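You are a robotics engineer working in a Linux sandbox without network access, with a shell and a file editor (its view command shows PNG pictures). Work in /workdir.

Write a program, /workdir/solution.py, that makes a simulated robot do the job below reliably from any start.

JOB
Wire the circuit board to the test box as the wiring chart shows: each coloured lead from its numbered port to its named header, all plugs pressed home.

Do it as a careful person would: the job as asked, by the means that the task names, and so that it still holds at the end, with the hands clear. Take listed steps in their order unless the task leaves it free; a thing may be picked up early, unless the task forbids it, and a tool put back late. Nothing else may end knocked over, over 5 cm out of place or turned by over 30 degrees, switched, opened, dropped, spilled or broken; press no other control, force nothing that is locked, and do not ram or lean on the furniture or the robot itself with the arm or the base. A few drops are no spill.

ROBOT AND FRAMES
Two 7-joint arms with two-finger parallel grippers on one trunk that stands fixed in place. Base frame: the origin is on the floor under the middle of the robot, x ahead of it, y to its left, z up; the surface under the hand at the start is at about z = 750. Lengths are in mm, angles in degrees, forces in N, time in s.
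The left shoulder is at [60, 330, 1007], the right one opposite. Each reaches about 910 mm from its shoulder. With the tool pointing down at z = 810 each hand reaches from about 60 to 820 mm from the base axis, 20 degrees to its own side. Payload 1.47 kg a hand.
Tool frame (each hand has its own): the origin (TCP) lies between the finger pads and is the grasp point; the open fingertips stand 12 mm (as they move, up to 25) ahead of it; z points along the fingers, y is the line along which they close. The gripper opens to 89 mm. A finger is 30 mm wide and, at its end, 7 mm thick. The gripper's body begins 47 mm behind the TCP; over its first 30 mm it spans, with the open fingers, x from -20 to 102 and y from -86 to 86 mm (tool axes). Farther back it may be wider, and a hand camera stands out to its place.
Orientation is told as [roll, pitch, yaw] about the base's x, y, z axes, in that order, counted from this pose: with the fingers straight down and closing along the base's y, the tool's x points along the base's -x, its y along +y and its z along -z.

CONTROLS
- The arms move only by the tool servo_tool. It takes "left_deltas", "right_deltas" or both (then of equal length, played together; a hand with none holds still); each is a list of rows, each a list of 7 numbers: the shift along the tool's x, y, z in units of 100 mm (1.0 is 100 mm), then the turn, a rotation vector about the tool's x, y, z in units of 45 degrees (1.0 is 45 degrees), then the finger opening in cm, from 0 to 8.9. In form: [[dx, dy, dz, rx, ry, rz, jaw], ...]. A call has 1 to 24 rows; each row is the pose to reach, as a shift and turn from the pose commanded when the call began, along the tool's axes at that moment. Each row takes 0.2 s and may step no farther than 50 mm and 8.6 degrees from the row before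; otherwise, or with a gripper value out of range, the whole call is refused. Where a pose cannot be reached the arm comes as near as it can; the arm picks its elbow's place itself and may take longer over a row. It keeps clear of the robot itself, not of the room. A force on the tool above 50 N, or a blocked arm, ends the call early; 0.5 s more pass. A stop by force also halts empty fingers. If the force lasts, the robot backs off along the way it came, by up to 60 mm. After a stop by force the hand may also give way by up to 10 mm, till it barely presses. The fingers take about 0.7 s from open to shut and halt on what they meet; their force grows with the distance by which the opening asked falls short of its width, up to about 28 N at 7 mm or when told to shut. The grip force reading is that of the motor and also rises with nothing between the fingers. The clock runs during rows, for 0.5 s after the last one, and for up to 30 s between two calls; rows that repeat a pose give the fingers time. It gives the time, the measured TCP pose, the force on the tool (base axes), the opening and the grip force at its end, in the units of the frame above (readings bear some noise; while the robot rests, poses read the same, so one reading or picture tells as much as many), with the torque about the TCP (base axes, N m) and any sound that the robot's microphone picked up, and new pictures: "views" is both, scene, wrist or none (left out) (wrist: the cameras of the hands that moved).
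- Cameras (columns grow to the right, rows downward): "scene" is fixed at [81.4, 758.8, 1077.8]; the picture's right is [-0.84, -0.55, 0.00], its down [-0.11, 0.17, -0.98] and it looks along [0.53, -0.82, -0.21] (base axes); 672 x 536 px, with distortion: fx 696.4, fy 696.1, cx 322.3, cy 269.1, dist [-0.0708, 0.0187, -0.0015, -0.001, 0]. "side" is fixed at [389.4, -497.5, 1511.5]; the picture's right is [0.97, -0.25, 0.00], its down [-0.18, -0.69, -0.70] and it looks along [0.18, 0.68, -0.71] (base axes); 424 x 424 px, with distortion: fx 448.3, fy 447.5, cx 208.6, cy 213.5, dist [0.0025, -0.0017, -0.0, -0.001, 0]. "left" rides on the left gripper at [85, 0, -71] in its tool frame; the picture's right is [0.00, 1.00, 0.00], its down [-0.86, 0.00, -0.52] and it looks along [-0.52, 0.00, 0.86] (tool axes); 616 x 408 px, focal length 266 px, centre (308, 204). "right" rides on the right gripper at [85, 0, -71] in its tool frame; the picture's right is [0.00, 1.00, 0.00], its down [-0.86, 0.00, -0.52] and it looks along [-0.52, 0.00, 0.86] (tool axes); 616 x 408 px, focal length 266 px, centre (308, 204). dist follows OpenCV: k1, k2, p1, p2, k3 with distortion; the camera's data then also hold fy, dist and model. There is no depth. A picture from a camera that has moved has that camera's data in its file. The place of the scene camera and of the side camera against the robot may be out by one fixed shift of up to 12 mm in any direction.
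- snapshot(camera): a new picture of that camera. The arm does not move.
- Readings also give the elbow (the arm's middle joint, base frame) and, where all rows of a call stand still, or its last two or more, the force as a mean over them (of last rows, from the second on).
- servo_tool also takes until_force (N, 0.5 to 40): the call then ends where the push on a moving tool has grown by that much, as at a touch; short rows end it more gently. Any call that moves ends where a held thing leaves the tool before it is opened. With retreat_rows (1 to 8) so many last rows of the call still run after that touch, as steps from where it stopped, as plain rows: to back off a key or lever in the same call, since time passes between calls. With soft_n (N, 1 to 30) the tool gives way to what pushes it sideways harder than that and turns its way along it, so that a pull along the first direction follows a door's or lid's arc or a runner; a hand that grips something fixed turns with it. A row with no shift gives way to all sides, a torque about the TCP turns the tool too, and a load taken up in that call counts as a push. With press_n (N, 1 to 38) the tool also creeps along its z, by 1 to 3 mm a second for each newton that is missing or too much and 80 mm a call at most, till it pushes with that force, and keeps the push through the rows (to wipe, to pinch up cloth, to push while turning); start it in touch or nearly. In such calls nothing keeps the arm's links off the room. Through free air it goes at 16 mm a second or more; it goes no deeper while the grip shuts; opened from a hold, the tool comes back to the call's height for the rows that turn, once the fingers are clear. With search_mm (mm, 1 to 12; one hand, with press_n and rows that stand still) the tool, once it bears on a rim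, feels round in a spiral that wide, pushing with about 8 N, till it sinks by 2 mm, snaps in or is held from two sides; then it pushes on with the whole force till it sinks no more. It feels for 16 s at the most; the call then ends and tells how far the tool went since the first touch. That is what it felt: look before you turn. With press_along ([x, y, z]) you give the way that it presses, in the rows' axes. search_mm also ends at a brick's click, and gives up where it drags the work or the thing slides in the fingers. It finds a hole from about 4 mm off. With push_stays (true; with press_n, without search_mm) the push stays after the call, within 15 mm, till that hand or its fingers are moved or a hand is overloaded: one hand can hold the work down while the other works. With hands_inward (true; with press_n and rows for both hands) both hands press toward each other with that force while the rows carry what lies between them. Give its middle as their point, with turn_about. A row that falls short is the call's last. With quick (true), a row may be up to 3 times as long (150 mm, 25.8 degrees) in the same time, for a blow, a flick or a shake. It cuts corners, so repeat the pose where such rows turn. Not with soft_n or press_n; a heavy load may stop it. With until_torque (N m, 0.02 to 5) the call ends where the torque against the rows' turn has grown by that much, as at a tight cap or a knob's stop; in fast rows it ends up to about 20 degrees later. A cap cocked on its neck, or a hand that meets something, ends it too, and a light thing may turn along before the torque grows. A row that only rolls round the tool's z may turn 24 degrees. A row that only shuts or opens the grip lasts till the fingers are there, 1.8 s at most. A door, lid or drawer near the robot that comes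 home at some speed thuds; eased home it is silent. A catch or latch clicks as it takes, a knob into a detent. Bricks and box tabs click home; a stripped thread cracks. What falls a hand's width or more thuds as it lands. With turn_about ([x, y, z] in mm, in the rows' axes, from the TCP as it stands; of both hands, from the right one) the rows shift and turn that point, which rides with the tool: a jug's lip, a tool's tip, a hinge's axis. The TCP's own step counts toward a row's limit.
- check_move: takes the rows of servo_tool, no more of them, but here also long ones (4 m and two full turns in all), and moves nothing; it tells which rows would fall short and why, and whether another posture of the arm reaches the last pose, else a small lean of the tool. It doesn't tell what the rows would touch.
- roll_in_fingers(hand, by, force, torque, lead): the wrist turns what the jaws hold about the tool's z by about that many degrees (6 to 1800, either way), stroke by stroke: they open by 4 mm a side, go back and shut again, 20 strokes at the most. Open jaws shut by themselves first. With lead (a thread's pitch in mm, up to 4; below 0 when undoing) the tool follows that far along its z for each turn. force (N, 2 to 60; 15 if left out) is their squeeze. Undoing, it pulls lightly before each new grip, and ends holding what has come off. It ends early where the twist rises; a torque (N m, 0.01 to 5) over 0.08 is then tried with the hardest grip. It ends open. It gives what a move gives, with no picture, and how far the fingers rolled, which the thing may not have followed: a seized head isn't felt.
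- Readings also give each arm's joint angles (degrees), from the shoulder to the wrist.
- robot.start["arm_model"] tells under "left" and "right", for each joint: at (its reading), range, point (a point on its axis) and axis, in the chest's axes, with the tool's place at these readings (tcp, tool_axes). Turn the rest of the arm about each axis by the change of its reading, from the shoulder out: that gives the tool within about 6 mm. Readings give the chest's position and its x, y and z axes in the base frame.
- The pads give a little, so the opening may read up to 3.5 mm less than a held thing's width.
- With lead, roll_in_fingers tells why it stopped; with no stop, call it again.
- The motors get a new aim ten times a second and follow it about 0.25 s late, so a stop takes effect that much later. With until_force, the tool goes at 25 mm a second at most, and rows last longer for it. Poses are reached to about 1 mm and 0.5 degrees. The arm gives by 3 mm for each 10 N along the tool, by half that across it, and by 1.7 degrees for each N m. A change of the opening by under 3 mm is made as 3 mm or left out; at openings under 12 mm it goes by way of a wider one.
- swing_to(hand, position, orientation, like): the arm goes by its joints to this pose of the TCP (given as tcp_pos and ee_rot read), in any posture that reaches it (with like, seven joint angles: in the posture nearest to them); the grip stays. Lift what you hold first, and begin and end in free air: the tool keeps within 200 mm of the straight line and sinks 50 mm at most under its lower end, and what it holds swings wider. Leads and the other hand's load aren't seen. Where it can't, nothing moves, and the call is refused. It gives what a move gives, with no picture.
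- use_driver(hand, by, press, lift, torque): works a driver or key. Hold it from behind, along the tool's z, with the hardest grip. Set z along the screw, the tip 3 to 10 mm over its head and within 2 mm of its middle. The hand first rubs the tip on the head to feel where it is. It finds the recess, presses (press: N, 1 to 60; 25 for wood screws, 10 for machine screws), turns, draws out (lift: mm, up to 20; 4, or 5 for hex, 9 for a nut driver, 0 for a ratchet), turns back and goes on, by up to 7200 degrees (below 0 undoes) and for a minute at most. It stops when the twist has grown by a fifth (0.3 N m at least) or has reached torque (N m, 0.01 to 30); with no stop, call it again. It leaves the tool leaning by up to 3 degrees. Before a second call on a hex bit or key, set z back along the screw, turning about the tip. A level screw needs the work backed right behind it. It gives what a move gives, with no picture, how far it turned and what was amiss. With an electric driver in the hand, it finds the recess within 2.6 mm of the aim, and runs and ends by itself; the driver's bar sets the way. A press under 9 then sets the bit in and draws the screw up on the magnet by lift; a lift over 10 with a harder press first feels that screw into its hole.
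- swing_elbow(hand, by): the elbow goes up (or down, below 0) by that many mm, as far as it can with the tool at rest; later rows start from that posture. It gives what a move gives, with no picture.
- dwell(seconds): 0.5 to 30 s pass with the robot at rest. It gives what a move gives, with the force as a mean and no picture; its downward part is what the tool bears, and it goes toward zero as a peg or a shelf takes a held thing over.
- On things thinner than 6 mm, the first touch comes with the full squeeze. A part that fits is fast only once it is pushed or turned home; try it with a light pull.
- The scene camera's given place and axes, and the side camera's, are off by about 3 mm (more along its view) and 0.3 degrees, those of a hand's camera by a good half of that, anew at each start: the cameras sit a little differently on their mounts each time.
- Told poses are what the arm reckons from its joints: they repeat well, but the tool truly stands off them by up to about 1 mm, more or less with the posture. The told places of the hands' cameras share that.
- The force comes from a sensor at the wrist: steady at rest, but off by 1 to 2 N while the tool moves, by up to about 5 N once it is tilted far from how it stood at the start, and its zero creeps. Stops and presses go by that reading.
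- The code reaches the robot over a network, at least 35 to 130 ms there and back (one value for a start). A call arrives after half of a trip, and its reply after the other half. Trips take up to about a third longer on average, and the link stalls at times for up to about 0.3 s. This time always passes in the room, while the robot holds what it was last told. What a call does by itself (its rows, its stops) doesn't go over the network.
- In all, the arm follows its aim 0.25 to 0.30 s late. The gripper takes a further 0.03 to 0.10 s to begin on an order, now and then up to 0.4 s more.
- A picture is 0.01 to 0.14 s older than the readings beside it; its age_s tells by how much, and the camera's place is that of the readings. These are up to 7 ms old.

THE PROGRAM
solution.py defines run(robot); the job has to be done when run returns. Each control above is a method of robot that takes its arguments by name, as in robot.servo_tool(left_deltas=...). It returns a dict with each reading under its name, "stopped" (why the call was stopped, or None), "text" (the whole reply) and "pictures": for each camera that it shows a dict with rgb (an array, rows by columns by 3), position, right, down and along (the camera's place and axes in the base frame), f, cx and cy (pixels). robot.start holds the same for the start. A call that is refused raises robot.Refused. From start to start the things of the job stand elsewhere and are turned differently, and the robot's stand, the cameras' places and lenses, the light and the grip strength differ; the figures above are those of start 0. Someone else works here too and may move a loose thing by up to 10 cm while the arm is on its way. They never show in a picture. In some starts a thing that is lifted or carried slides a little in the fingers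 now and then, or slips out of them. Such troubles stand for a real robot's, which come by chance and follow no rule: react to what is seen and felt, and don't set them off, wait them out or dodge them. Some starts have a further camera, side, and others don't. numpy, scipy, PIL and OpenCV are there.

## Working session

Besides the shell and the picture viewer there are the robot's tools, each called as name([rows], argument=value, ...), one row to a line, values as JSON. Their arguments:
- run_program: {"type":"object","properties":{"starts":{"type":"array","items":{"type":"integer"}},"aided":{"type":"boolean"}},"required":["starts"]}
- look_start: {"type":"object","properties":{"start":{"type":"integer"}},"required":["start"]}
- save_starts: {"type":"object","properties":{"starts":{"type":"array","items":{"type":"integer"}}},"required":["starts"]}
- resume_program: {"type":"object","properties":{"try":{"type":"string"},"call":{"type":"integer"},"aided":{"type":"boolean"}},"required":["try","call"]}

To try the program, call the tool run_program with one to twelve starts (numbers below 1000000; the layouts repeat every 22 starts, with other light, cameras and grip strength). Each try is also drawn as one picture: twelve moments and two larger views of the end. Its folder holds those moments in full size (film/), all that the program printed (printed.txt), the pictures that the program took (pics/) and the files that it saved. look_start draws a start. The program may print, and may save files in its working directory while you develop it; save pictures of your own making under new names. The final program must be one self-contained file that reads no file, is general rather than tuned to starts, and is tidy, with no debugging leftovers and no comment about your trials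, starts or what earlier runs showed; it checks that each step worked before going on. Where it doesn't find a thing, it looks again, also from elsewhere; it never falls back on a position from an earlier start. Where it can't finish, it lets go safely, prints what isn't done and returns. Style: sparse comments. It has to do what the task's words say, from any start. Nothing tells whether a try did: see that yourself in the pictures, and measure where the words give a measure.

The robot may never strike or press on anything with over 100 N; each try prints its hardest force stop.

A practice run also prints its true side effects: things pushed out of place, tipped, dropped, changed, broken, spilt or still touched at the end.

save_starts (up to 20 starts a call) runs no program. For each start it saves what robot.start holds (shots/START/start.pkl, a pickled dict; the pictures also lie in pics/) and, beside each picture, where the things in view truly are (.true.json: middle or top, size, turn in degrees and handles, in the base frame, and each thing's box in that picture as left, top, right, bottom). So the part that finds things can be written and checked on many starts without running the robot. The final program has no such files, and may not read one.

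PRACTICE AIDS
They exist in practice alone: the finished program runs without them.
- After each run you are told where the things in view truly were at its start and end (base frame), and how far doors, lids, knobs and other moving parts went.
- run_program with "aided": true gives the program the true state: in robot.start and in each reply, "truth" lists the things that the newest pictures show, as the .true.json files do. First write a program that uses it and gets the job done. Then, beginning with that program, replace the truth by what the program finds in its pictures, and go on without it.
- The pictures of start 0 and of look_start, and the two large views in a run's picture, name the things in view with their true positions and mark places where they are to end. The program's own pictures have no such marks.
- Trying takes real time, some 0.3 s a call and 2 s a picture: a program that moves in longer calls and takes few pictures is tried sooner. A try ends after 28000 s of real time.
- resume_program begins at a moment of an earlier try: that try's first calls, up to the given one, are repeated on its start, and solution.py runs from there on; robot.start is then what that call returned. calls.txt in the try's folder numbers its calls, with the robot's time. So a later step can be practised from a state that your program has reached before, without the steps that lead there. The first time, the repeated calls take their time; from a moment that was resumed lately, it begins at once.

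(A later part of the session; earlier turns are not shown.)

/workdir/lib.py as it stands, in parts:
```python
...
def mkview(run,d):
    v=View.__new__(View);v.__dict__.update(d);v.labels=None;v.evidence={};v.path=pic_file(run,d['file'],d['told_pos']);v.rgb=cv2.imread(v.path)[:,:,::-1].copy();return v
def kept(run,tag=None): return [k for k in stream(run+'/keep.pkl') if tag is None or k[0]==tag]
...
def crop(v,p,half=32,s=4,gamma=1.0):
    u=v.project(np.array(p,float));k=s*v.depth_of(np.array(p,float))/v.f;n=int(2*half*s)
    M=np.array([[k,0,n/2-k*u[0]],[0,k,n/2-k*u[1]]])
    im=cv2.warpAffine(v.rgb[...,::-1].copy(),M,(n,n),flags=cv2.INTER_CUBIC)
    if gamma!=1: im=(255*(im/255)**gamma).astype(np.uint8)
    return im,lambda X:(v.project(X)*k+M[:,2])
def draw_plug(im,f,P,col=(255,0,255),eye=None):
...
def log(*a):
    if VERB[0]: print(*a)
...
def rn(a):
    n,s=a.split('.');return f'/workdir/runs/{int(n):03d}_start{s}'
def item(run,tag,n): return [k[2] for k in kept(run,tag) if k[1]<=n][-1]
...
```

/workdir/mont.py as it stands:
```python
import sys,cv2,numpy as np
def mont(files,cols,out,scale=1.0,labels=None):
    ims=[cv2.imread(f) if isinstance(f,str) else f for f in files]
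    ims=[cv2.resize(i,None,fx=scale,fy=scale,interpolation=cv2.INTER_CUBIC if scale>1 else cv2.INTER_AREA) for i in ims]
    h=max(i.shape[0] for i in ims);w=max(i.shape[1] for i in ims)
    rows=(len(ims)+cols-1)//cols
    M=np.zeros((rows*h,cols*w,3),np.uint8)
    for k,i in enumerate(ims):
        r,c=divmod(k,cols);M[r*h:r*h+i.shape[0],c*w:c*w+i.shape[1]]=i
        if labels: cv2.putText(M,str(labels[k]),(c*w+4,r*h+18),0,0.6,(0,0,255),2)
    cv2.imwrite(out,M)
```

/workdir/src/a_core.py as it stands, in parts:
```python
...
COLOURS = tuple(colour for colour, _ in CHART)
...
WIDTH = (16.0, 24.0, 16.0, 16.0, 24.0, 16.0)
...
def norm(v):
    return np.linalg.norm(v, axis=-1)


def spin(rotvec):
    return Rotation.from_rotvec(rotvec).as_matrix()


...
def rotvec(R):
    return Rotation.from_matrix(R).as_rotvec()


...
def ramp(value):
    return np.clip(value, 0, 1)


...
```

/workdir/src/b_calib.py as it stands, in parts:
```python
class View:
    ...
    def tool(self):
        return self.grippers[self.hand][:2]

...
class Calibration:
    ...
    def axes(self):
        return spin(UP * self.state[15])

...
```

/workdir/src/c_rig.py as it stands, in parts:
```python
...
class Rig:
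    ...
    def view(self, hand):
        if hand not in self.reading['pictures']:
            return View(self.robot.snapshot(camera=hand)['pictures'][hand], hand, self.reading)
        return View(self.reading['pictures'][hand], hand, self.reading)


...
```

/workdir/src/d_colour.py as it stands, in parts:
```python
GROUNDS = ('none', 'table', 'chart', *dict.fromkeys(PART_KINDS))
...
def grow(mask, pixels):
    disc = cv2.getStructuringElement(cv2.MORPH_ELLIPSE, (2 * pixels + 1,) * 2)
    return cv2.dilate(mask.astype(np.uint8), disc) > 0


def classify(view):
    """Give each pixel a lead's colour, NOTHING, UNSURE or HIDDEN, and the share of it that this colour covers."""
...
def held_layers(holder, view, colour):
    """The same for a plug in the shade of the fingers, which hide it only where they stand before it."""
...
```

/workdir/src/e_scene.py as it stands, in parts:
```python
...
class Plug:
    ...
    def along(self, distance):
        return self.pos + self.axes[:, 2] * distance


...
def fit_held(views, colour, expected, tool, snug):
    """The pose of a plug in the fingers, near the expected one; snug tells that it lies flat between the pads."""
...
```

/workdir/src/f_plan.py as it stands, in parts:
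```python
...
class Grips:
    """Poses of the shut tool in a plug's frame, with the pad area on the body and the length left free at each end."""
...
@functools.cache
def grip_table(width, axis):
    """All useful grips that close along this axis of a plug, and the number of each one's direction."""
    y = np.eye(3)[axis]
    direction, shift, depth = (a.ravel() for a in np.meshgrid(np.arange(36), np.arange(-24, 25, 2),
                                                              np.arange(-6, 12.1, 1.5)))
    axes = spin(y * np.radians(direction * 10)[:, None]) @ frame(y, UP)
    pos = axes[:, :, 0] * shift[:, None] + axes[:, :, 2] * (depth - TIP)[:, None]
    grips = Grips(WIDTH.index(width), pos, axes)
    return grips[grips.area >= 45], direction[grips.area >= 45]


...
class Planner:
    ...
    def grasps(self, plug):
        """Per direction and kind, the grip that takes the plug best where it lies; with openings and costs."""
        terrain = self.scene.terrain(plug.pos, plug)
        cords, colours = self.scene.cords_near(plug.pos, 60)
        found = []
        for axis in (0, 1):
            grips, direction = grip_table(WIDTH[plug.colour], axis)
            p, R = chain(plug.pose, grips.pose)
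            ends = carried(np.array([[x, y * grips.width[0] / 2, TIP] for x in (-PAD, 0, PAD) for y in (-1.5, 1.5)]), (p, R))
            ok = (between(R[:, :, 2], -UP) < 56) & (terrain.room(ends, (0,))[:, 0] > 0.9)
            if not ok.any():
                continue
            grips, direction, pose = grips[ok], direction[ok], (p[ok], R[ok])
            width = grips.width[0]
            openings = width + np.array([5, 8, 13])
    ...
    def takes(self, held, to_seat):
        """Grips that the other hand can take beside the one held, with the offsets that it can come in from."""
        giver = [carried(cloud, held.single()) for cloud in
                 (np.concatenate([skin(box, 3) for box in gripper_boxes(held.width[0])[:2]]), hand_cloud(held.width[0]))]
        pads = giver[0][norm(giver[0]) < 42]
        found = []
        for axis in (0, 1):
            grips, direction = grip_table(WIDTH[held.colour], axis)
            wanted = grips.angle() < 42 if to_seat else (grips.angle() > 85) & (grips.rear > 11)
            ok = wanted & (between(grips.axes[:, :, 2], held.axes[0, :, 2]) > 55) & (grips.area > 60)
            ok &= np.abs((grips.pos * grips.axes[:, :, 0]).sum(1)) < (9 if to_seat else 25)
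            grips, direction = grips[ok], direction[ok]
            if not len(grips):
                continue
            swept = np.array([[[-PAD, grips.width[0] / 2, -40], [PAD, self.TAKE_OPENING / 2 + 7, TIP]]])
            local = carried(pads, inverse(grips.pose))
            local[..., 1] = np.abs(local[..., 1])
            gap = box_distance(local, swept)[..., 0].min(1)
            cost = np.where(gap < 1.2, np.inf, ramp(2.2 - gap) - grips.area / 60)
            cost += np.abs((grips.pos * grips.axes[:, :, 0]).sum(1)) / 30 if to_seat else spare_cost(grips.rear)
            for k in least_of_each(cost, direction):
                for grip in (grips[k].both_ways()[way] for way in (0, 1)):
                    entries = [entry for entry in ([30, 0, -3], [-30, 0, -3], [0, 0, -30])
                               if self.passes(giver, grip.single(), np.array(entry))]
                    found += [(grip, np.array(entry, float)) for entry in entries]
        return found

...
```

```bash
cd /workdir && cat src/d_colour.py src/b_calib.py
```

```text
GROUNDS = ('none', 'table', 'chart', *dict.fromkeys(PART_KINDS))
NOTHING, UNSURE, HIDDEN = 6, 7, 8


def pixel_rays(view):
    rows, cols = view.rgb.shape[:2]
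    u, v = np.meshgrid((np.arange(cols) - view.centre[0]) / view.f, (np.arange(rows) - view.centre[1]) / view.f)
    return np.stack([u, v, np.ones_like(u)], -1).astype(np.float32) @ view.axes.T.astype(np.float32)


def draw_box(view, rays, depth, box, pose=(np.zeros(3), np.eye(3))):
    """Put a box into a depth picture; gives the part of the picture that it may touch and where it shows there."""
    uv = view.project(carried(corners(box), pose))
    (u0, v0), (u1, v1) = np.clip([uv.min(0), uv.max(0) + 2], 0, depth.shape[::-1]).astype(int)
    window = np.s_[v0:v1, u0:u1]
    slabs = np.float32(box - (view.pos - pose[0]) @ pose[1])[:, None, None] / (rays[window] @ np.float32(pose[1]) + 1e-9)
    near, far = slabs.min(0).max(-1), slabs.max(0).min(-1)
    hit = (near < far) & (near > 0) & (near < depth[window])
    depth[window][hit] = near[hit]
    return window, hit


def render_fixture(view):
    """Per pixel: the depth of the bare fixture, and which of GROUNDS is there."""
    rays = pixel_rays(view) + np.float32(1e-9)
    depth = np.where(rays[..., 2] < 0, -view.pos[2] / rays[..., 2], 1e4).astype(np.float32)
    x, y = (view.pos[k] + rays[..., k] * depth for k in (0, 1))
    ground = ((x > TABLE_EDGE + 2) & (x < 300) & (y > -380) & (y < 420)).astype(np.uint8)
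    depth[ground == 0] = 1e4
    face = np.array([1, 0, -CHART_LEAN])
    reach = (CHART_FOOT - view.pos @ face) / (rays @ face)
    y, z = (view.pos[k] + rays[..., k] * reach for k in (1, 2))
    hit = (reach > 0) & (z > 0) & (np.abs(y) < 250)
    ground[hit], depth[hit] = GROUNDS.index('chart'), reach[hit]
    for kind, box in zip(PART_KINDS, PART_BOXES):
        window, hit = draw_box(view, rays, depth, box)
        ground[window][hit] = GROUNDS.index(kind)
    return depth, ground


def balance(view):
    """Brightness relative to the bench, and chroma (red against green, yellow against blue) relative to its grey."""
    rgb = view.rgb.astype(np.float32) + 4
    bench = rgb[np.isin(view.ground, (GROUNDS.index('table'), GROUNDS.index('plate'))) & ~view.hidden][::7]
    bench = bench if len(bench) > 200 else rgb[~view.hidden][::7]
    tint = bench / bench.mean(1, keepdims=True)
    grey = np.median(tint, 0)
    for limit in (0.06, 0.03):
        off = norm(tint - grey)
        grey = np.median(tint[off <= max(limit, np.percentile(off, 20))], 0)
    rgb /= grey * np.median(bench.mean(1))
    light = rgb @ np.float32([0.3, 0.59, 0.11])
    soft = cv2.GaussianBlur(rgb, (0, 0), 0.6)
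    chroma = soft @ np.float32([[0.87, 0.5], [-0.87, 0.5], [0, -1]])
    return light, chroma / (cv2.GaussianBlur(light, (0, 0), 1.2)[..., None] + 0.25)


HUES = np.radians([-110, 32, 164, 58, 77, 56])
VIVID = np.array([0.6, 0.76, 0.42, 0.045, 0.6, 0.64])


def grow(mask, pixels):
    disc = cv2.getStructuringElement(cv2.MORPH_ELLIPSE, (2 * pixels + 1,) * 2)
    return cv2.dilate(mask.astype(np.uint8), disc) > 0


def classify(view):
    """Give each pixel a lead's colour, NOTHING, UNSURE or HIDDEN, and the share of it that this colour covers."""
    if view.labels is not None:
        return
    view.depth, view.ground = render_fixture(view)
    view.hidden = view.robot_mask() > 0
    view.light, chroma = balance(view)
    on = {kind: view.ground == k for k, kind in enumerate(GROUNDS)}
    strength = norm(chroma)
    hue = np.arctan2(chroma[..., 1], chroma[..., 0])
    off = np.abs(wrap(hue[..., None] - HUES.astype(np.float32)))
    off[..., WHITE] = np.inf
    nearest = off.argmin(-1)
    cover = strength / VIVID[nearest]
    dark_blue = (nearest == 0) & (on['board'] | on['none'] | on['chart'])
    cover[dark_blue] = cover[dark_blue] * 1.15 - 0.15
    coloured = (cover > 0.27) & (view.light > 0.2)
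    labels = np.where(coloured, np.where(off.min(-1) < 0.4, nearest, UNSURE), NOTHING).astype(np.uint8)

    warmth = chroma @ np.float32([math.cos(HUES[WHITE]), math.sin(HUES[WHITE])])
    plain = (on['table'] | on['plate']) & (strength < 0.02) & ~view.hidden
    blur = [cv2.GaussianBlur(cv2.resize(x.astype(np.float32), None, fx=0.25, fy=0.25, interpolation=cv2.INTER_AREA),
                             (0, 0), 2) for x in (view.light * plain, plain)]
    around = cv2.resize((blur[0] + 0.01) / (blur[1] + 0.01), view.light.shape[::-1])
    brighter = view.light / around - 1
    white = np.where(on['table'] | on['plate'],
                     np.minimum(warmth / VIVID[WHITE] + np.clip(brighter, 0, 0.4) * 1.6, (brighter + 0.4) * 4),
                     np.minimum(warmth / VIVID[WHITE] + 0.15, (view.light - 0.55) * 2.5))
    burnt = view.rgb.max(2) > 247
    white[burnt] = np.maximum(white[burnt], np.where(on['board'][burnt], 0.5, 0.9))
    halo = grow(coloured, 2) | grow(strength > 0.3, 3)
    pale = grow(on['box'] | on['header'] | on['chart'] | on['can'] | on['label'], 2) | on['none']
    pale &= ~cv2.erode((on['port'] | on['holder']).astype(np.uint8), np.ones((3, 3))).astype(bool)
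    is_white = ~coloured & (white > 0.42)
    labels[is_white] = np.where((pale | halo)[is_white], UNSURE, WHITE)
    cover = np.where(coloured, cover, white)
    labels[view.hidden] = HIDDEN
    labels[[0, -1]] = labels[:, [0, -1]] = HIDDEN
    view.labels, view.cover = labels, np.clip(cover, 0, 1).astype(np.float16)
    view.pale = (pale & (view.light > 0.6)) | (halo & ~coloured & (view.light > 0.8))
    view.bare = ~coloured


def evidence(view, colour):
    """Per pixel +1 where this colour shows, -1 where it doesn't, 0 where it may be hidden."""
    own = view.labels == colour
    value = np.where(own, np.clip(view.cover * 3.0 - 1.5, -1, 1), -0.15).astype(np.float32)
    if colour == WHITE:
        value[view.labels == NOTHING] = -1
        value[view.pale & ~own] = 0
    else:
        value[view.bare] = -1
        value[view.labels == WHITE] = -0.5
    value[view.labels == HIDDEN] = 0
    return value


def lying_layers(view, colour):
    """Evidence, brightness, depth, bareness, the picture, and where edges may be taken."""
    if colour not in view.evidence:
        view.evidence[colour] = evidence(view, colour).astype(np.float16)
    clear = np.isin(view.labels, (colour, NOTHING, UNSURE, WHITE))
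    return view.evidence[colour], view.light, view.depth, view.bare & ~view.hidden, view.rgb, clear


def held_layers(holder, view, colour):
    """The same for a plug in the shade of the fingers, which hide it only where they stand before it."""
    p, R, opening = view.grippers[holder]
    rays, depth = pixel_rays(view), view.depth.copy()
    for box in gripper_boxes(opening)[:8]:
        draw_box(view, rays, depth, box + [[-0.5, -0.1, -0.5], [0.5, 0.1, 0.5]], (p, R))
    fingers = depth < view.depth
    hidden = view.hidden & ~grow(fingers, 6)
    light, chroma = balance(view)
    vivid = norm(chroma) * (light + 0.25) / (light + 0.08)
    matches = np.abs(wrap(np.arctan2(chroma[..., 1], chroma[..., 0]) - HUES[colour])) < (0.25 if colour % 4 == 1 else 0.4)
    bare = vivid < 0.36
    if colour == WHITE:
        dark = fingers | np.isin(view.ground, [GROUNDS.index(kind) for kind in ('board', 'port', 'holder', 'sink')])
        value = np.clip((light - 0.36) * 6, -1, np.where(dark, 1, 0.15)) - ramp((vivid - 0.14) * 12) * 2
        value = np.where(bare, np.maximum(value, -1), -0.15)
    else:
        value = np.where(matches, np.clip(vivid / VIVID[colour] * 2.5 - 1.3, -1, 1), np.where(bare, -1, -0.15))
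    rims = grow(fingers, 1) & grow(~fingers, 1)
    clear = (bare | matches) & ~rims & ~hidden
    return value * ~hidden, light, depth + 3 * ~fingers - 2.5, bare & ~hidden, view.rgb, clear
class View:
    """A hand camera's picture; pos and axes are in the fixture's frame once it is registered."""

    def __init__(self, picture, hand, reading):
        self.hand = hand
        self.rgb = np.asarray(picture['rgb'])
        self.f = float(picture['f'])
        self.centre = np.array([picture['cx'], picture['cy']]) - 0.5
        self.told_pos = np.array(picture['position'], float)
        self.told_axes = spin(rotvec(np.stack([picture[k] for k in ('right', 'down', 'along')], 1)))
        self.pos, self.axes = self.told_pos, self.told_axes
        self.reading = {k: v for k, v in reading.items() if k.startswith(HANDS)}
        self.grippers, self.limbs = {}, []
        self.labels, self.evidence = None, {}

    @property
    def tool(self):
        return self.grippers[self.hand][:2]

    def project(self, points):
        local = (points - self.pos) @ self.axes
        return local[..., :2] / np.maximum(local[..., 2:], 1.0) * self.f + self.centre

    def depth_of(self, points):
        return (points - self.pos) @ self.axes[:, 2]

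    def robot_mask(self):
        mask = np.zeros(self.rgb.shape[:2], np.uint8)
        solids = [corners(box + [[-1.5], [1.5]]) @ R.T + p
                  for hand, (p, R, opening) in self.grippers.items()
                  for box in gripper_boxes(opening)[:9 if hand == self.hand else None]]
        for solid in solids + self.limbs:
            depth = self.depth_of(solid) - 12
            i, j = np.nonzero((depth[:, None] > 0) & (depth < 0))
            cuts = solid[i] + (solid[j] - solid[i]) * (depth[i] / (depth[i] - depth[j]))[:, None]
            ahead = np.concatenate([solid[depth > 0], cuts])
            if len(ahead) > 2:
                cv2.fillConvexPoly(mask, cv2.convexHull(self.project(ahead).round().astype(np.int32)), 1)
        return mask


def edge_samples():
    """Points on the edges of the fixture's dark and bright parts, each with its two faces' normals."""
    rows = []
    for kind, box in zip(PART_KINDS, PART_BOXES):
        if kind not in ('board', 'port', 'holder', 'header'):
            continue
        middle, half = box.mean(0), (box[1] - box[0]) / 2
        for axis, s1, s2 in itertools.product(range(3), (1, -1), (1, -1)):
            along, n1, n2 = np.roll(np.eye(3), -axis, 0) * [[1], [s1], [s2]]
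            if kind == 'header' and (n1 + n2)[2] <= 0:
                continue
            count = max(2, int(half[axis] / (4 if kind == 'board' else 2)))
            for t in np.linspace(-1, 1, count + 2)[1:-1]:
                rows.append([middle + half * (along * t + n1 + n2), along, n1, n2,
                             [1 if kind == 'header' else -1] * 3])
    return np.array(rows).transpose(1, 0, 2)


FIXTURE_EDGES = edge_samples()


def outline(view, points, along, n1, n2):
    """Which edge points lie on their part's outline, their pixels, and the outward normals there."""
    to_camera = view.pos - points
    seen = ((to_camera * n1).sum(-1) > 0) != ((to_camera * n2).sum(-1) > 0)
    uv = view.project(points)
    normal = unit((view.project(points + along * 0.2) - uv)[..., ::-1] * [1, -1])
    normal *= np.sign(((view.project(points + (n1 + n2) * 0.2) - uv) * normal).sum(-1, keepdims=True))
    return seen & (view.depth_of(points) > 20), uv, normal


def pixel_gradient(view, points, normal):
    """How far a pixel moves along the normal when its point moves (per mm, in the fixture's axes)."""
    local = (points - view.pos) @ view.axes
    slope = -(normal * local[..., :2]).sum(-1, keepdims=True) / local[..., 2:]
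    return (np.concatenate([normal, slope], -1) * view.f / local[..., 2:]) @ view.axes.T


def fixture_guesses(views):
    """Match the dark board and the white box from above; gives likely (x, y, yaw) in the base frame."""
    cell = 4.0
    xs, ys = np.arange(0, 1050, cell), np.arange(-800, 800, cell)
    layers = []
    for z in (15.0, 45.0):
        grid = np.stack(np.broadcast_arrays(xs[:, None], ys, TABLE_Z + z), -1)
        total, weight = np.zeros((2, *grid.shape[:2]), np.float32)
        for view in views:
            grey = cv2.GaussianBlur(view.rgb.min(2).astype(np.float32), (0, 0), 1)
            free = np.pad(1.0 - view.robot_mask()[1:-1, 1:-1], 1).astype(np.float32)
            uv = view.project(grid)
            ok = sample(free, uv) * (view.depth_of(grid) > 50)
            total += ok * np.clip(sample(grey, uv) / np.median(grey[free > 0]) - 1, -0.5, 0.3)
            weight += ok
        layers.append(total / np.maximum(weight, 1))
    reach = np.arange(-54, 55) * cell
    guesses = []
    for yaw in np.radians(np.arange(-90, 91, 3)):
        x = reach[:, None] * math.cos(yaw) + reach * math.sin(yaw)
        y = reach * math.cos(yaw) - reach[:, None] * math.sin(yaw)
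        score = 1
        for layer, box, sign in zip(layers, PART_BOXES[1:3], (-1, 1)):
            inset = np.minimum.reduce([x - box[0, 0], box[1, 0] - x, y - box[0, 1], box[1, 1] - y])
            inner, ring = (inset > 0) & (inset < 20), (inset <= 0) & (inset > -16)
            kernel = sign * (inner / inner.sum() - ring / ring.sum())
            score = score * np.maximum(cv2.filter2D(layer, -1, kernel.astype(np.float32)), 0)
        i, j = np.unravel_index(score.argmax(), score.shape)
        guesses.append((-score[i, j], xs[i], ys[j], yaw))
    return [guess[1:] for guess in sorted(guesses)[:10]]


def calibrate(views):
    """The calibration that fits these pictures best, or None where they don't show the fixture."""
    for view in views:
        Calibration().place(view)
    best, best_share = None, 0.55
    for guess in fixture_guesses(views):
        trial = Calibration()
        trial.state[12:] = guess[0], guess[1], TABLE_Z, guess[2]
        shares = sorted(trial.register(view, (8, 6, 4, 3, 2, 1.5)) for view in views)
        share = np.mean(shares[-2:])
        if share > best_share:
            best, best_share = trial, share
    return best


class Calibration:
    """Kalman filter over the fixture's place and both hand cameras' mounts, fed by the fixture's edges."""
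    ARM_NOISE = np.array([0.5] * 3 + [0.002] * 3) ** 2

    def __init__(self):
        self.state = np.zeros(16)
        self.cov = np.diag(np.array(([2, 2, 3] + [0.004] * 3) * 2 + [8, 8, 0.3, 0.04]) ** 2)

    def axes(self):
        return spin(UP * self.state[15])

    def to_fixture(self, p, R=np.eye(3)):
        F = self.axes()
        return (p - self.state[12:15]) @ F, F.T @ R

    def to_base(self, p, R=np.eye(3)):
        F = self.axes()
        return p @ F.T + self.state[12:15], F @ R

    def mount(self, hand):
        return self.state[6 * HANDS.index(hand):][:6]

    def place(self, view):
        mount = self.mount(view.hand)
        view.pos, view.axes = self.to_fixture(view.told_pos + view.told_axes @ mount[:3],
                                              view.told_axes @ spin(mount[3:]))
        for hand in HANDS:
            view.grippers[hand] = (*self.to_fixture(*told_pose(view.reading, hand)),
                                   view.reading[hand + '_gripper_width'])
        p, R, _ = view.grippers[OTHER[view.hand]]
        elbow = self.to_fixture(np.array(view.reading[OTHER[view.hand] + '_elbow']))[0]
        cube = (CORNERS - 0.5) * 110
        view.limbs = [np.concatenate([cube + p - R[:, 2] * 250, cube + elbow])]

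    def register(self, view, ranges=(3, 2, 1.5)):
        """Set the view's pose from the edges that it shows; gives the share of edges that fit."""
        self.place(view)
        pos, axes = view.pos, view.axes
        A = np.zeros((6, 16))
        first = 6 * HANDS.index(view.hand)
        A[:3, first:first + 3] = A[3:, first + 3:first + 6] = axes
        A[:3, 12:15] = -self.axes().T
        A[:, 15] = -np.r_[np.cross(UP, pos), UP]
        prior = A @ self.cov @ A.T + np.diag(self.ARM_NOISE)
        stiff = np.linalg.inv(prior)
        rgb = view.rgb.astype(np.float32)
        grey = rgb.mean(2)
        bad = ((rgb.max(2) - rgb.min(2) > 70) | (view.robot_mask() > 0)).astype(np.uint8)
        bad[[0, -1]] = bad[:, [0, -1]] = 1
        bad = cv2.dilate(bad, np.ones((5, 5), np.uint8))
        delta, share, info = np.zeros(6), 0.0, stiff
        for reach in ranges:
            seen, uv, normal = outline(view, *FIXTURE_EDGES[:4])
            seen &= sample(bad, uv) == 0
            if seen.sum() < 12:
                self.place(view)
                return 0.0
            points, sign, uv, normal = FIXTURE_EDGES[0][seen], FIXTURE_EDGES[4][seen, :1], uv[seen], normal[seen]
            steps = np.arange(-reach - 0.75, reach + 0.76, 0.25)
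            profile = sample(grey, uv[:, None] + normal[:, None] * steps[:, None]) * sign
            slope = profile[:, :-6] - profile[:, 6:]
            peak = slope.argmax(1)
            ok = (slope.max(1) > 15) & (peak > 0) & (peak < slope.shape[1] - 1)
            gradient = pixel_gradient(view, points, normal)[ok]
            J = -np.concatenate([gradient, np.cross(points[ok] - view.pos, gradient)], 1)
            miss = steps[peak[ok] + 3] + J @ delta
            for _ in range(4):
                weight = 1 / (1 + ((miss - J @ delta) / (reach / 3.5)) ** 2) / 0.9 ** 2
                info = J.T @ (J * weight[:, None]) + stiff
                delta = np.linalg.solve(info, J.T @ (weight * miss))
            view.pos, view.axes = pos + delta[:3], spin(delta[3:]) @ axes
            share = (np.abs(miss - J @ delta) < 0.7).sum() / seen.sum()
        if share < 0.3:
            self.place(view)
            return share
        p, R, opening = view.grippers[view.hand]
        view.grippers[view.hand] = (*chain((view.pos, view.axes), chain(inverse((pos, axes)), (p, R))), opening)
        gain = self.cov @ A.T @ stiff
        self.state += gain @ delta
        self.cov -= gain @ (prior - np.linalg.inv(info)) @ gain.T
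        return share


def told_pose(reading, hand):
    R = Rotation.from_euler('xyz', reading[hand + '_ee_rot'], degrees=True).as_matrix() @ DOWN_POSE
    return np.array(reading[hand + '_tcp_pos'], float), R
```

```bash
cd /workdir && cat lib.py hv.py lg.py t6.py t10.py t9.py t4.py dev.py; ls runs v | head -120
```

```text
import glob,pickle,json,os,sys
for _f in sorted(glob.glob('/workdir/src/*.py')): exec(compile(open(_f).read(),_f,'exec'))
from mont import mont
np.set_printoptions(precision=2,suppress=True,linewidth=200)
_idx={}
def pic_index(run):
    if run not in _idx:
        L=[]
        for f in glob.glob(f'{run}/pics/*_left.json')+glob.glob(f'{run}/pics/*_right.json'):
            L.append((int(os.path.basename(f).split('_')[0]),np.array(json.load(open(f))['position'],float),f[:-5]+'.png'))
        _idx[run]=sorted(L,key=lambda x:x[0])
    return _idx[run]
def pic_file(run,tag,pos):
    n=int(tag.split('_')[0]);c=[x for x in pic_index(run) if norm(x[1]-pos)<0.051]
    if len(c)>1:
        same=[k for k,_,_,r in calls(run) for p in r['pictures'].values() if norm(np.array(p['position'])-pos)<0.051]
        if n in same and len(same)==len(c): return c[same.index(n)][2]
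    return c[-1][2]
def stream(f):
    out=[]
    with open(f,'rb') as o:
        while True:
            try: out.append(pickle.load(o))
            except EOFError: return out
_calls={}
def calls(run):
    if run not in _calls: _calls[run]=stream(run+'/calls.pkl')
    return _calls[run]
def mkview(run,d):
    v=View.__new__(View);v.__dict__.update(d);v.labels=None;v.evidence={};v.path=pic_file(run,d['file'],d['told_pos']);v.rgb=cv2.imread(v.path)[:,:,::-1].copy();return v
def kept(run,tag=None): return [k for k in stream(run+'/keep.pkl') if tag is None or k[0]==tag]
def survey_run(i): return sorted(glob.glob(f'/workdir/runs/00[789]_start{i}'))[0]
def first_survey(i):
    run=survey_run(i);d=kept(run,'survey')[0][2];c=Calibration();c.state=d['state']
    return [mkview(run,v) for v in d['views']],c
def truth(i,c):
    T={}
    for s in (i,i+22):
      for f in glob.glob(f'/workdir/shots/{s}/pics/*.true.json'):
        j=json.load(open(f)); j=j if isinstance(j,list) else j.get('things',j)
        for t in j:
            if 'plug' in t['name']: T[t['name'],tuple(t['centre'])]=t
    return [(COLOURS.index(t['name'].split()[0]),c.to_fixture(np.array(t['centre'],float))[0],t) for t in T.values()]
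def crop(v,p,half=32,s=4,gamma=1.0):
    u=v.project(np.array(p,float));k=s*v.depth_of(np.array(p,float))/v.f;n=int(2*half*s)
    M=np.array([[k,0,n/2-k*u[0]],[0,k,n/2-k*u[1]]])
    im=cv2.warpAffine(v.rgb[...,::-1].copy(),M,(n,n),flags=cv2.INTER_CUBIC)
    if gamma!=1: im=(255*(im/255)**gamma).astype(np.uint8)
    return im,lambda X:(v.project(X)*k+M[:,2])
def draw_plug(im,f,P,col=(255,0,255),eye=None):
    for b in plug_boxes(P.colour):
        C=corners(b)@P.axes.T+P.pos;u=(f(C)*4).round().astype(int)
        for i in range(8):
            for k in(1,2,4):
                if i&k: continue
                if eye is not None:
                    e=(eye-P.pos)@P.axes;vis=[(e[a]>b[1,a]) if CORNERS[i][a] else (e[a]<b[0,a]) for a in range(3) if 4>>a!=k]
                    if not any(vis): continue
                cv2.line(im,tuple(u[i]),tuple(u[i|k]),col,1,cv2.LINE_AA,2)
    return im
def show_plug(V,P,half=26,s=3.5,n=8,ev=False,gamma=1.0):
    out=[]
    for v in V[:n]:
        im,f=crop(v,P.pos,half,s,gamma)
        if ev:
            w=View.__new__(View);w.__dict__.update(v.__dict__);w.rgb=np.repeat((evidence(v,P.colour)*127+128).astype(np.uint8)[...,None],3,2);im=crop(w,P.pos,half,s)[0]
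        out.append(draw_plug(im,f,P,eye=v.pos))
    return out+[out[0]*0]*(n-len(out))
def log(*a):
    if VERB[0]: print(*a)
def keep(*a): pass
VERB=[0]
PAL=np.array([[255,80,0],[0,0,255],[0,200,0],[255,255,255],[0,255,255],[0,140,255],[40,40,40],[130,60,130],[0,0,0]],np.uint8)
def top_map(plugs,cords,s=1.3):
    f=lambda X:np.stack([(340-X[...,1])*s,(260-X[...,0])*s],-1)
    im=np.full((int(440*s),int(680*s),3),70,np.uint8)
    for b in PART_BOXES: cv2.rectangle(im,tuple(f(b[0]).astype(int)),tuple(f(b[1]).astype(int)),(130,130,130),1)
    P=np.concatenate([np.c_[c,np.full(len(c),k)] for k,c in enumerate(cords)])
    for p in P[np.argsort(P[:,2])]: cv2.circle(im,tuple(f(p[:3]).round().astype(int)),1+int(p[2]/45),PAL[int(p[3])].tolist(),-1)
    for p in plugs: draw_plug(im,f,p,PAL[p.colour].tolist())
    return im
def scene_of(plugs,cords):
    S=Scene.__new__(Scene);S.cords=cords;S.plugs=[Plug(**p) for p in plugs]
    for p in S.plugs: p.socket=next((s for s in SOCKETS if s.name==p.socket),None)
    return S
def first_scene(i): return scene_of(*pickle.load(open(f'/workdir/v/scene{i}.pkl','rb')))
class FakeRobot:
    def __init__(self,start): self.start=start
def fake_rig(run,state,reading=None):
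    rig=Rig(FakeRobot(calls(run)[0][3]));rig.calibration.state=state.copy()
    if reading: rig.reading=reading
    return rig
def first_planner(i):
    run=survey_run(i);d=kept(run,'survey')[0][2]
    return Planner(fake_rig(run,d['state']),first_scene(i),Setbacks())
def tell(k):
    g=k.grip;return f"{k.cost:.1f} {k.hand[0]} {k.way} w{g.width[0]:.0f} o{k.opening:.0f} a{g.area[0]:.0f} r{g.rear[0]:.0f} f{g.front[0]:.0f} ang{g.angle()[0]:.0f} tilt{between(k.pose[1][:,2],-UP):.0f}"
def R_(run): return glob.glob(f'/workdir/runs/{run}')[0] if not os.path.isdir(run) else run
def rn(a):
    n,s=a.split('.');return f'/workdir/runs/{int(n):03d}_start{s}'
def item(run,tag,n): return [k[2] for k in kept(run,tag) if k[1]<=n][-1]
def true_plug(run,n,colour,near,state):
    c=Calibration();c.state=state
    T=[t for k,_,_,r in calls(run) if k==n for t in r.get('truth',[]) if t['name']==COLOURS[colour]+' plug']
    T=[(c.to_fixture(np.array(t['centre'],float))[0],t) for t in T]
    return min(T,key=lambda t:norm(t[0]-near)) if T else None
from lib import *
out=[];lab=[]
for a in sys.argv[1:]:
    r,n=a.split(':');run=rn(r);d=item(run,'held',int(n));V=[mkview(run,v) for v in d['views']];P=Plug(**d['plug'])
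    P=fit_held(V,P.colour,d['expected'],V[0].tool,d['snug'])
    print(a,round(P.fit,2),round(P.gain),(P.pos-d['expected'][0])@V[0].tool[1],np.degrees(rotvec(P.axes@d['expected'][1].T))@V[0].tool[1])
    for v in V:
        classify(v);im,f=crop(v,P.pos,30,4,0.7);draw_plug(im,f,Plug(P.colour,*d['expected']),(255,255,0),eye=v.pos);out.append(draw_plug(im,f,P,eye=v.pos))
        L=held_layers(V[0].hand,v,P.colour)
        w=copy.copy(v);w.rgb=np.dstack([L[0]*127+128,L[0]*127+128,L[5]*128+(L[0]*60+60)]).astype(np.uint8);out.append(crop(w,P.pos,30,4)[0]);lab+=[a,'']
mont(out,4,'v/a.png',labels=lab)
import sys,re
for f in sys.argv[1:]:
    print('==',f);acc=[];last=None
    def flush():
        global acc
        if acc: print('    ',last,' '.join(acc));acc=[]
    for l in open(f+'/log.txt'):
        l=l.rstrip();m=re.match(r'\[(\d+) t=(\d+).*?\] (.*)',l)
        if not m: print(l);continue
        n,t,b=m.groups();w=b.split()[0] if b.split() else ''
        if w in('probe','push','pull'):
            if w!=last: flush()
            last=w;v=re.findall(r'\[(.*?)\]',b);p=v[0].split();F=v[1].split()
            acc.append(f'{p[0]},{p[1]}:{p[2]}' if w=='probe' else f'{p[2]}@{F[2]}'+('SNAP' if 'snap' in b else ''));continue
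        flush()
        if b.startswith('go None') or w in('seated?','above') or b.startswith('carry None') or b.startswith('  down None') or b.startswith('  off None') or b.startswith('  let go None'): continue
        print(n,re.sub(r'\s+',' ',b)[:170])
    flush()
from lib import *
for i in map(int,sys.argv[1:]):
    V,c=first_survey(i);t=time.time();S=Scene(V,[]);S.views=None
    pickle.dump(([p.__dict__ for p in S.plugs],S.cords),open(f'v/scene{i}.pkl','wb'))
    print(i,[len(S.lead(k)) for k in range(6)],[len(x) for x in S.cords],round(time.time()-t,1))
from lib import *
import collections
C=collections.Counter();A=[]
for i in map(int,sys.argv[1:]):
    P=first_planner(i);t=time.time()
    for p in P.scene.plugs:
        K=P.picks(p);C[K[0].way if K else None]+=1;A.append(K[0].cost if K else 99)
        if len(sys.argv)<4 or not K: print(i,COLOURS[p.colour],p.pos.round(),np.degrees(np.arcsin(p.axes[2])).round(),' | '.join(tell(k) for k in K[:2]))
    print(i,round(time.time()-t,1),np.sort(A[-len(P.scene.plugs):]).round(1))
print(C)
from lib import *
ims=[]
for i in map(int,sys.argv[1:]):
    S=first_scene(i);ims.append(top_map(S.plugs,S.cords,1.1))
mont(ims,2,'v/a.png',labels=sys.argv[1:])
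from lib import *
def err(P,t,c):
    F=c.axes();a=F@P.axes;cen=P.along(0.5)
    tl=np.degrees(np.arccos(abs(a[2,2])));w=a[:,1] if abs(a[2,1])<.72 else a[:,0]
    return norm(cen-t[1]),tl-min(t[2].get('tilt',0),180-t[2].get('tilt',0)),(np.degrees(np.arctan2(w[1],w[0]))-t[2]['yaw']+45)%90-45
E=[]
for i in map(int,sys.argv[1:]):
    V,c=first_survey(i);T=truth(i,c);t=time.time()
    pts,col,sc=carve(V,(-170,-330,1),(250,340,110));t1=time.time()-t
    for k in range(6):
        Ps=[fit_plug(V,k,s) for s in lumps(pts[col==k],4)];Ps=[p for p in Ps if p]
        used=set()
        for tt in T:
            if tt[0]!=k: continue
            d=[norm(p.pos-tt[1]) for p in Ps]
            if not d or min(d)>12: print(i,COLOURS[k],'MISSED',tt[1]);continue
            used|={j for j in range(len(d)) if d[j]<12};P=max([p for p,x in zip(Ps,d) if x<12],key=lambda p:p.gain);e=err(P,tt,c);E.append((k,*e,P.fit,P.gain,P.doubt))
            if e[0]>2 or abs(e[1])>10 or abs(e[2])>8: print(i,COLOURS[k],'BAD',tt[1],np.array(e),np.array([P.fit,P.gain,P.doubt]),tt[2].get('tilt'))
        for j,P in enumerate(Ps):
            if j not in used and k<5 and P.fit>.3: print(i,COLOURS[k],'extra',P.pos,np.array([P.fit,P.gain,P.doubt]))
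    if i%8==0: print(i,len(pts),round(t1,1),round(time.time()-t-t1,1))
E=np.array(E)
for m in (E[:,0]!=WHITE,E[:,0]==WHITE): print(np.percentile(np.abs(E[m,1:]),[5,50,90,100],axis=0))
import json,glob,cv2,numpy as np,os
def load(run,cam='*'):
    out=[]
    for f in sorted(glob.glob(f'{run}/pics/*_{cam}.png')):
        j=json.load(open(f[:-4]+'.json'))
        for k in ('position','right','down','along'): j[k]=np.array(j[k],float)
        j['rgb']=cv2.imread(f)[:,:,::-1].copy(); j['name']=os.path.basename(f)[:-4]
        out.append(j)
    return out
def proj(p,X):
    d=X-p['position']; z=d@p['along']
    return p['f']*(d@p['right'])/z+p['cx'], p['f']*(d@p['down'])/z+p['cy']
def ortho(p,x0,x1,y0,y1,z,s,off=0.0):
    xs=np.arange(x1,x0,-s); ys=np.arange(y1,y0,-s)
    X=np.stack(np.broadcast_arrays(xs[:,None],ys[None],z),-1).astype(float)
    u,v=proj(p,X); u=(u+off).astype(np.float32); v=(v+off).astype(np.float32)
    im=cv2.remap(p['rgb'],u,v,cv2.INTER_CUBIC)
    ok=(u>1)&(u<614)&(v>1)&(v<405)&((v<245)|((abs(u-308)<90)&(v<400)))
    return im,ok
runs:
003_start0
004_start0
004_start11
004_start6
004_start9
005_start6
006_start6
007_start12
007_start7
008_start0
008_start1
008_start10
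008_start2
008_start3
008_start4
008_start5
008_start6
008_start8
008_start9
009_start11
009_start13
009_start14
009_start15
009_start16
009_start17
009_start18
009_start19
009_start20
009_start21
010_start0
010_start13
010_start18
010_start3
010_start6
010_start9

v:
a.png
b.png
c.png
d.png
o1.txt
o2.txt
scene0.pkl
scene1.pkl
scene10.pkl
scene11.pkl
scene12.pkl
scene13.pkl
scene14.pkl
scene15.pkl
scene16.pkl
scene17.pkl
scene18.pkl
scene19.pkl
scene2.pkl
scene20.pkl
scene21.pkl
scene3.pkl
scene4.pkl
scene5.pkl
scene6.pkl
scene7.pkl
scene8.pkl
scene9.pkl
```

```bash
cd /workdir && export OMP_NUM_THREADS=1 OPENBLAS_NUM_THREADS=1 && python - <<'E'
import re
s=open('src/f_plan.py').read()
s=s.replace("def grip_table(width, axis):","def grip_table(colour, axis):").replace("Grips(WIDTH.index(width), pos, axes)","Grips(colour, pos, axes)")
s=s.replace("grip_table(WIDTH[plug.colour], axis)","grip_table(plug.colour, axis)").replace("grip_table(WIDTH[held.colour], axis)","grip_table(held.colour, axis)")
open('src/f_plan.py','w').write(s)
E
cat > hv.py <<'E'
from lib import *
def true_colour(run,n):
    c=None
    for l in open(run+'/log.txt'):
        m=l.split()
        if 'PICK' in l and int(m[0][1:])<=n: c=[k for k in range(6) if COLOURS[k] in m][0]
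    return c
if __name__=='__main__':
  out=[];lab=[]
  for a in sys.argv[1:]:
    r,n=a.split(':');run=rn(r);d=item(run,'held',int(n));V=[mkview(run,v) for v in d['views']];P=Plug(**d['plug'])
    P=fit_held(V,true_colour(run,int(n)),d['expected'],V[0].tool,d['snug'])
    print(a,COLOURS[P.colour],round(P.fit,2),round(P.gain),(P.pos-d['expected'][0])@V[0].tool[1],np.degrees(rotvec(P.axes@d['expected'][1].T))@V[0].tool[1])
    for v in V:
        classify(v);im,f=crop(v,P.pos,30,4,0.7);draw_plug(im,f,Plug(P.colour,*d['expected']),(255,255,0),eye=v.pos);out.append(draw_plug(im,f,P,eye=v.pos))
        L=held_layers(V[0].hand,v,P.colour)
        w=copy.copy(v);w.rgb=np.dstack([L[0]*127+128,L[0]*127+128,L[5]*128+(L[0]*60+60)]).astype(np.uint8);out.append(crop(w,P.pos,30,4)[0]);lab+=[a,'']
  mont(out,4,'v/a.png',labels=lab)
E
python hv.py 10.3:178 10.9:81 10.18:194 10.6:87 10.0:77 10.3:85
```

```text
10.3:178 yellow 0.89 434 [-0.4   0.25  0.31] [-0.89  1.38  0.27]
10.9:81 green 0.84 340 [ 0.12 -0.03 -0.48] [ 0.05 -3.02  0.02]
10.18:194 orange 0.7 273 [-0.3  -0.01  1.64] [ 0.01 13.73 -0.1 ]
10.6:87 white 0.74 194 [8.53 0.24 8.31] [-0.51 23.88  0.32]
10.0:77 white 0.64 182 [-0.39 -0.22  0.42] [-0.13  2.46  0.  ]
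10.3:85 white 0.32 96 [ 0.44  0.02 -0.4 ] [-0.05 -2.45  0.07]
```

View /workdir/v/a.png

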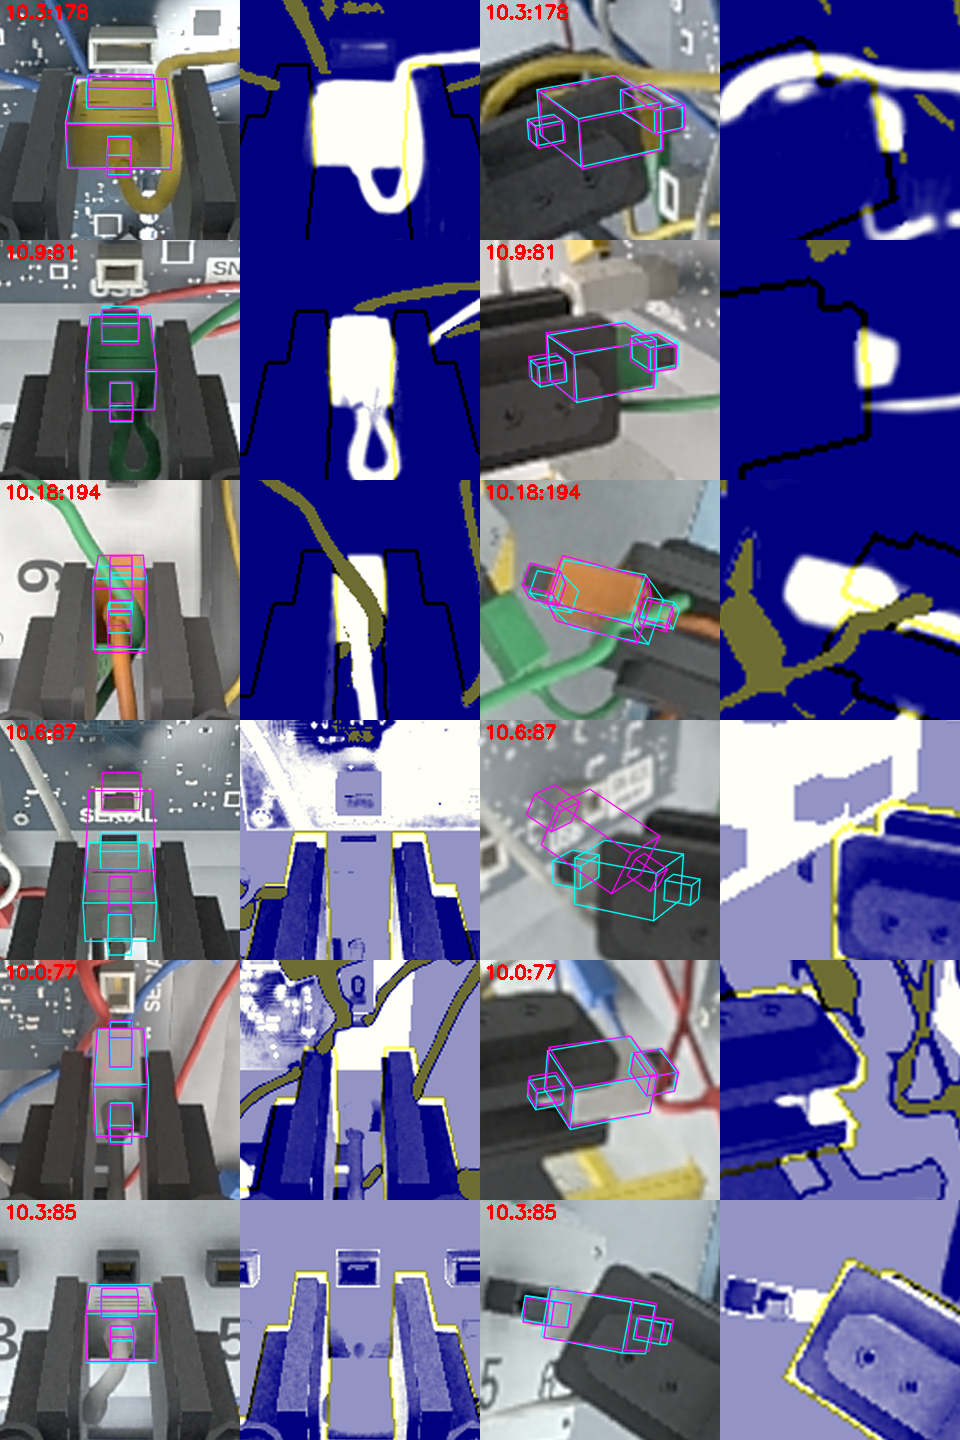

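```bash
cd /workdir && export OMP_NUM_THREADS=1 OPENBLAS_NUM_THREADS=1 && python - <<'E'
s=open('src/d_colour.py').read()
s=s.replace("""        dark = fingers | np.isin(view.ground, [GROUNDS.index(kind) for kind in ('board', 'port', 'holder', 'sink')])
        value = np.clip((light - 0.36) * 6, -1, np.where(dark, 1, 0.15)) - ramp((vivid - 0.14) * 12) * 2
""","""        value = np.clip((light - 0.36) * 6, -1, np.where(grow(~fingers, 2), 0.1, 1)) - ramp((vivid - 0.14) * 12) * 2
""")
open('src/d_colour.py','w').write(s)
E
cat > t13.py <<'E'
from hv import *
rng=np.random.default_rng(0)
for run in sorted(glob.glob('runs/010_*')):
  for tag,n,d in kept(run,'held'):
    V=[mkview(run,v) for v in d['views']];c=true_colour(run,n);T=V[0].tool
    t=time.time();P=fit_held(V,c,d['expected'],T,d['snug']);t=time.time()-t
    E=[]
    for k in range(6):
        e=(P.pos+T[1][:,::2]@rng.uniform(-6,6,2),spin(T[1][:,1]*np.radians(rng.uniform(-20,20)))@P.axes)
        Q=fit_held(V,c,e,T,d['snug']);E.append(f'{norm(Q.along(15)-P.along(15)):.1f}/{np.degrees(norm(rotvec(Q.axes@P.axes.T))):.0f}')
    print(run[9:],n,COLOURS[c],len(V),d['snug'],round(P.fit,2),round(P.gain),((P.pos-d['expected'][0])@T[1]).round(1),(np.degrees(rotvec(P.axes@d['expected'][1].T))@T[1]).round(),*E,round(t,1))
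E
python t13.py
```

```text
start0 14 yellow 2 True 0.91 569 [-0.1 -0.1 -0.2] [-0. -1. -0.] 0.2/1 0.4/2 0.3/3 0.1/1 0.5/1 0.4/2 0.4
start0 77 white 2 True 0.29 91 [-0.6 -0.4  0.4] [ 0.  2. -0.] 0.5/1 1.4/10 0.5/1 0.1/0 0.3/1 0.1/0 0.4
start0 163 red 2 True 0.87 372 [-0.1 -1.3 -0.4] [ 0.  4. -0.] 0.4/1 0.2/0 0.1/0 0.5/1 0.4/0 0.4/0 0.4
start0 195 red 2 True 0.9 622 [-0.6  0.4 -0.2] [-0.  2.  1.] 0.1/1 0.5/2 0.2/0 0.1/2 0.1/1 0.2/1 0.4
start0 203 red 2 True 0.88 408 [-0.1  0.1 -0.9] [ 0. -4. -0.] 0.2/0 0.0/0 0.2/0 0.0/0 0.1/0 0.4/0 0.4
start13 13 yellow 2 True 0.89 475 [-1.2 -0.1  1.1] [-0. -0. -0.] 0.2/0 1.2/2 5.0/11 0.3/0 1.4/2 1.1/2 0.4
start13 78 blue 2 True 0.83 382 [-0.8  0.5 -0.2] [ 0. -3.  0.] 0.3/1 0.3/1 0.3/1 0.3/1 0.2/3 0.1/0 0.4
start13 101 red 2 True 0.85 351 [-0.7 -0.1 -0.6] [0. 0. 0.] 0.1/0 0.2/0 0.1/0 0.1/0 0.2/0 0.1/0 0.4
start13 121 red 2 True 0.88 478 [-0.3 -0.4  1.7] [ 0. -2. -1.] 0.9/0 0.2/0 0.6/0 0.2/0 0.8/0 0.7/0 0.4
start18 13 orange 2 True 0.81 328 [ 1.4 -0.7  0.2] [-0. -0. -0.] 0.3/0 0.1/0 0.2/0 0.4/1 0.1/0 0.2/0 0.4
start18 75 red 2 True 0.88 603 [-0.3  0.5  0.2] [-0.  3. -1.] 0.2/1 0.3/2 0.2/0 0.2/1 0.2/0 0.1/0 0.4
start18 83 red 2 True 0.88 432 [ 0.7 -0.  -0.1] [-0.  0.  0.] 0.2/2 0.3/0 0.4/1 0.9/4 0.2/0 0.4/1 0.5
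start18 186 orange 2 True 0.73 258 [-0.1 -1.  -2. ] [-0. -3. -0.] 0.3/0 13.7/37 0.2/1 0.1/2 0.1/0 0.1/0 0.5
start18 194 orange 2 True 0.7 273 [-0.3 -0.   1.6] [ 0. 14. -0.] 0.4/1 0.7/5 1.4/10 0.2/0 0.4/4 0.4/4 0.5
start3 15 orange 2 True 0.85 331 [0.1 0.2 0.6] [ 0. -2. -0.] 0.1/0 0.2/0 0.2/0 0.9/0 0.1/0 0.5/0 0.5
start3 77 white 2 True -0.03 51 [-1.2 -0.4  0. ] [-0.  4.  0.] 3.3/4 1.9/16 1.7/11 1.5/9 1.4/7 3.4/5 0.4
start3 85 white 2 True 0.03 66 [ 0.4  0.  -0.4] [-0. -2.  0.] 1.0/10 1.4/26 1.1/14 1.0/14 0.9/14 0.9/14 0.3
start3 170 yellow 2 True 0.88 605 [-1.6  0.6 -0. ] [ 0. -1.  1.] 0.2/1 0.7/2 1.7/4 0.8/2 0.6/1 0.6/2 0.3
start3 178 yellow 2 True 0.89 434 [-0.4  0.3  0.3] [-1.  1.  0.] 0.1/1 0.1/0 0.2/0 0.2/0 0.1/0 0.2/0 0.6
start6 13 red 2 True 0.9 489 [ 0.2 -0.7  1.5] [-0. -3. -0.] 0.5/1 0.1/0 1.7/1 1.3/0 0.2/0 0.7/0 0.5
start6 79 white 2 True -0.02 106 [-1.4  0.4 -1.4] [ 0. -4. -0.] 0.0/0 0.7/2 0.0/0 0.2/1 3.1/0 0.0/0 0.5
start6 87 white 2 True 0.39 112 [ 0.6 -0.  -0.5] [-0. -2.  0.] 0.1/0 0.3/0 0.1/0 0.1/0 0.1/0 0.1/0 0.3
start6 168 green 2 True 0.42 204 [ 1.2  0.4 -0.3] [-1.  6. -1.] 0.5/1 0.4/1 0.1/0 0.8/1 0.1/0 0.2/1 0.3
start9 13 white 2 True 0.55 141 [-0.1 -0.9  0.9] [-0. -2.  0.] 3.6/8 0.2/0 0.1/0 0.4/1 0.3/0 3.9/8 0.4
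start9 73 green 2 True 0.74 381 [ 0.1 -0.  -0.3] [-0.  1. -1.] 0.1/0 0.1/0 0.4/0 0.1/1 1.1/1 0.1/1 0.3
start9 81 green 2 True 0.84 340 [ 0.1 -0.  -0.5] [ 0. -3.  0.] 0.1/0 0.1/0 0.2/3 0.1/0 7.4/42 0.2/0 0.4
```

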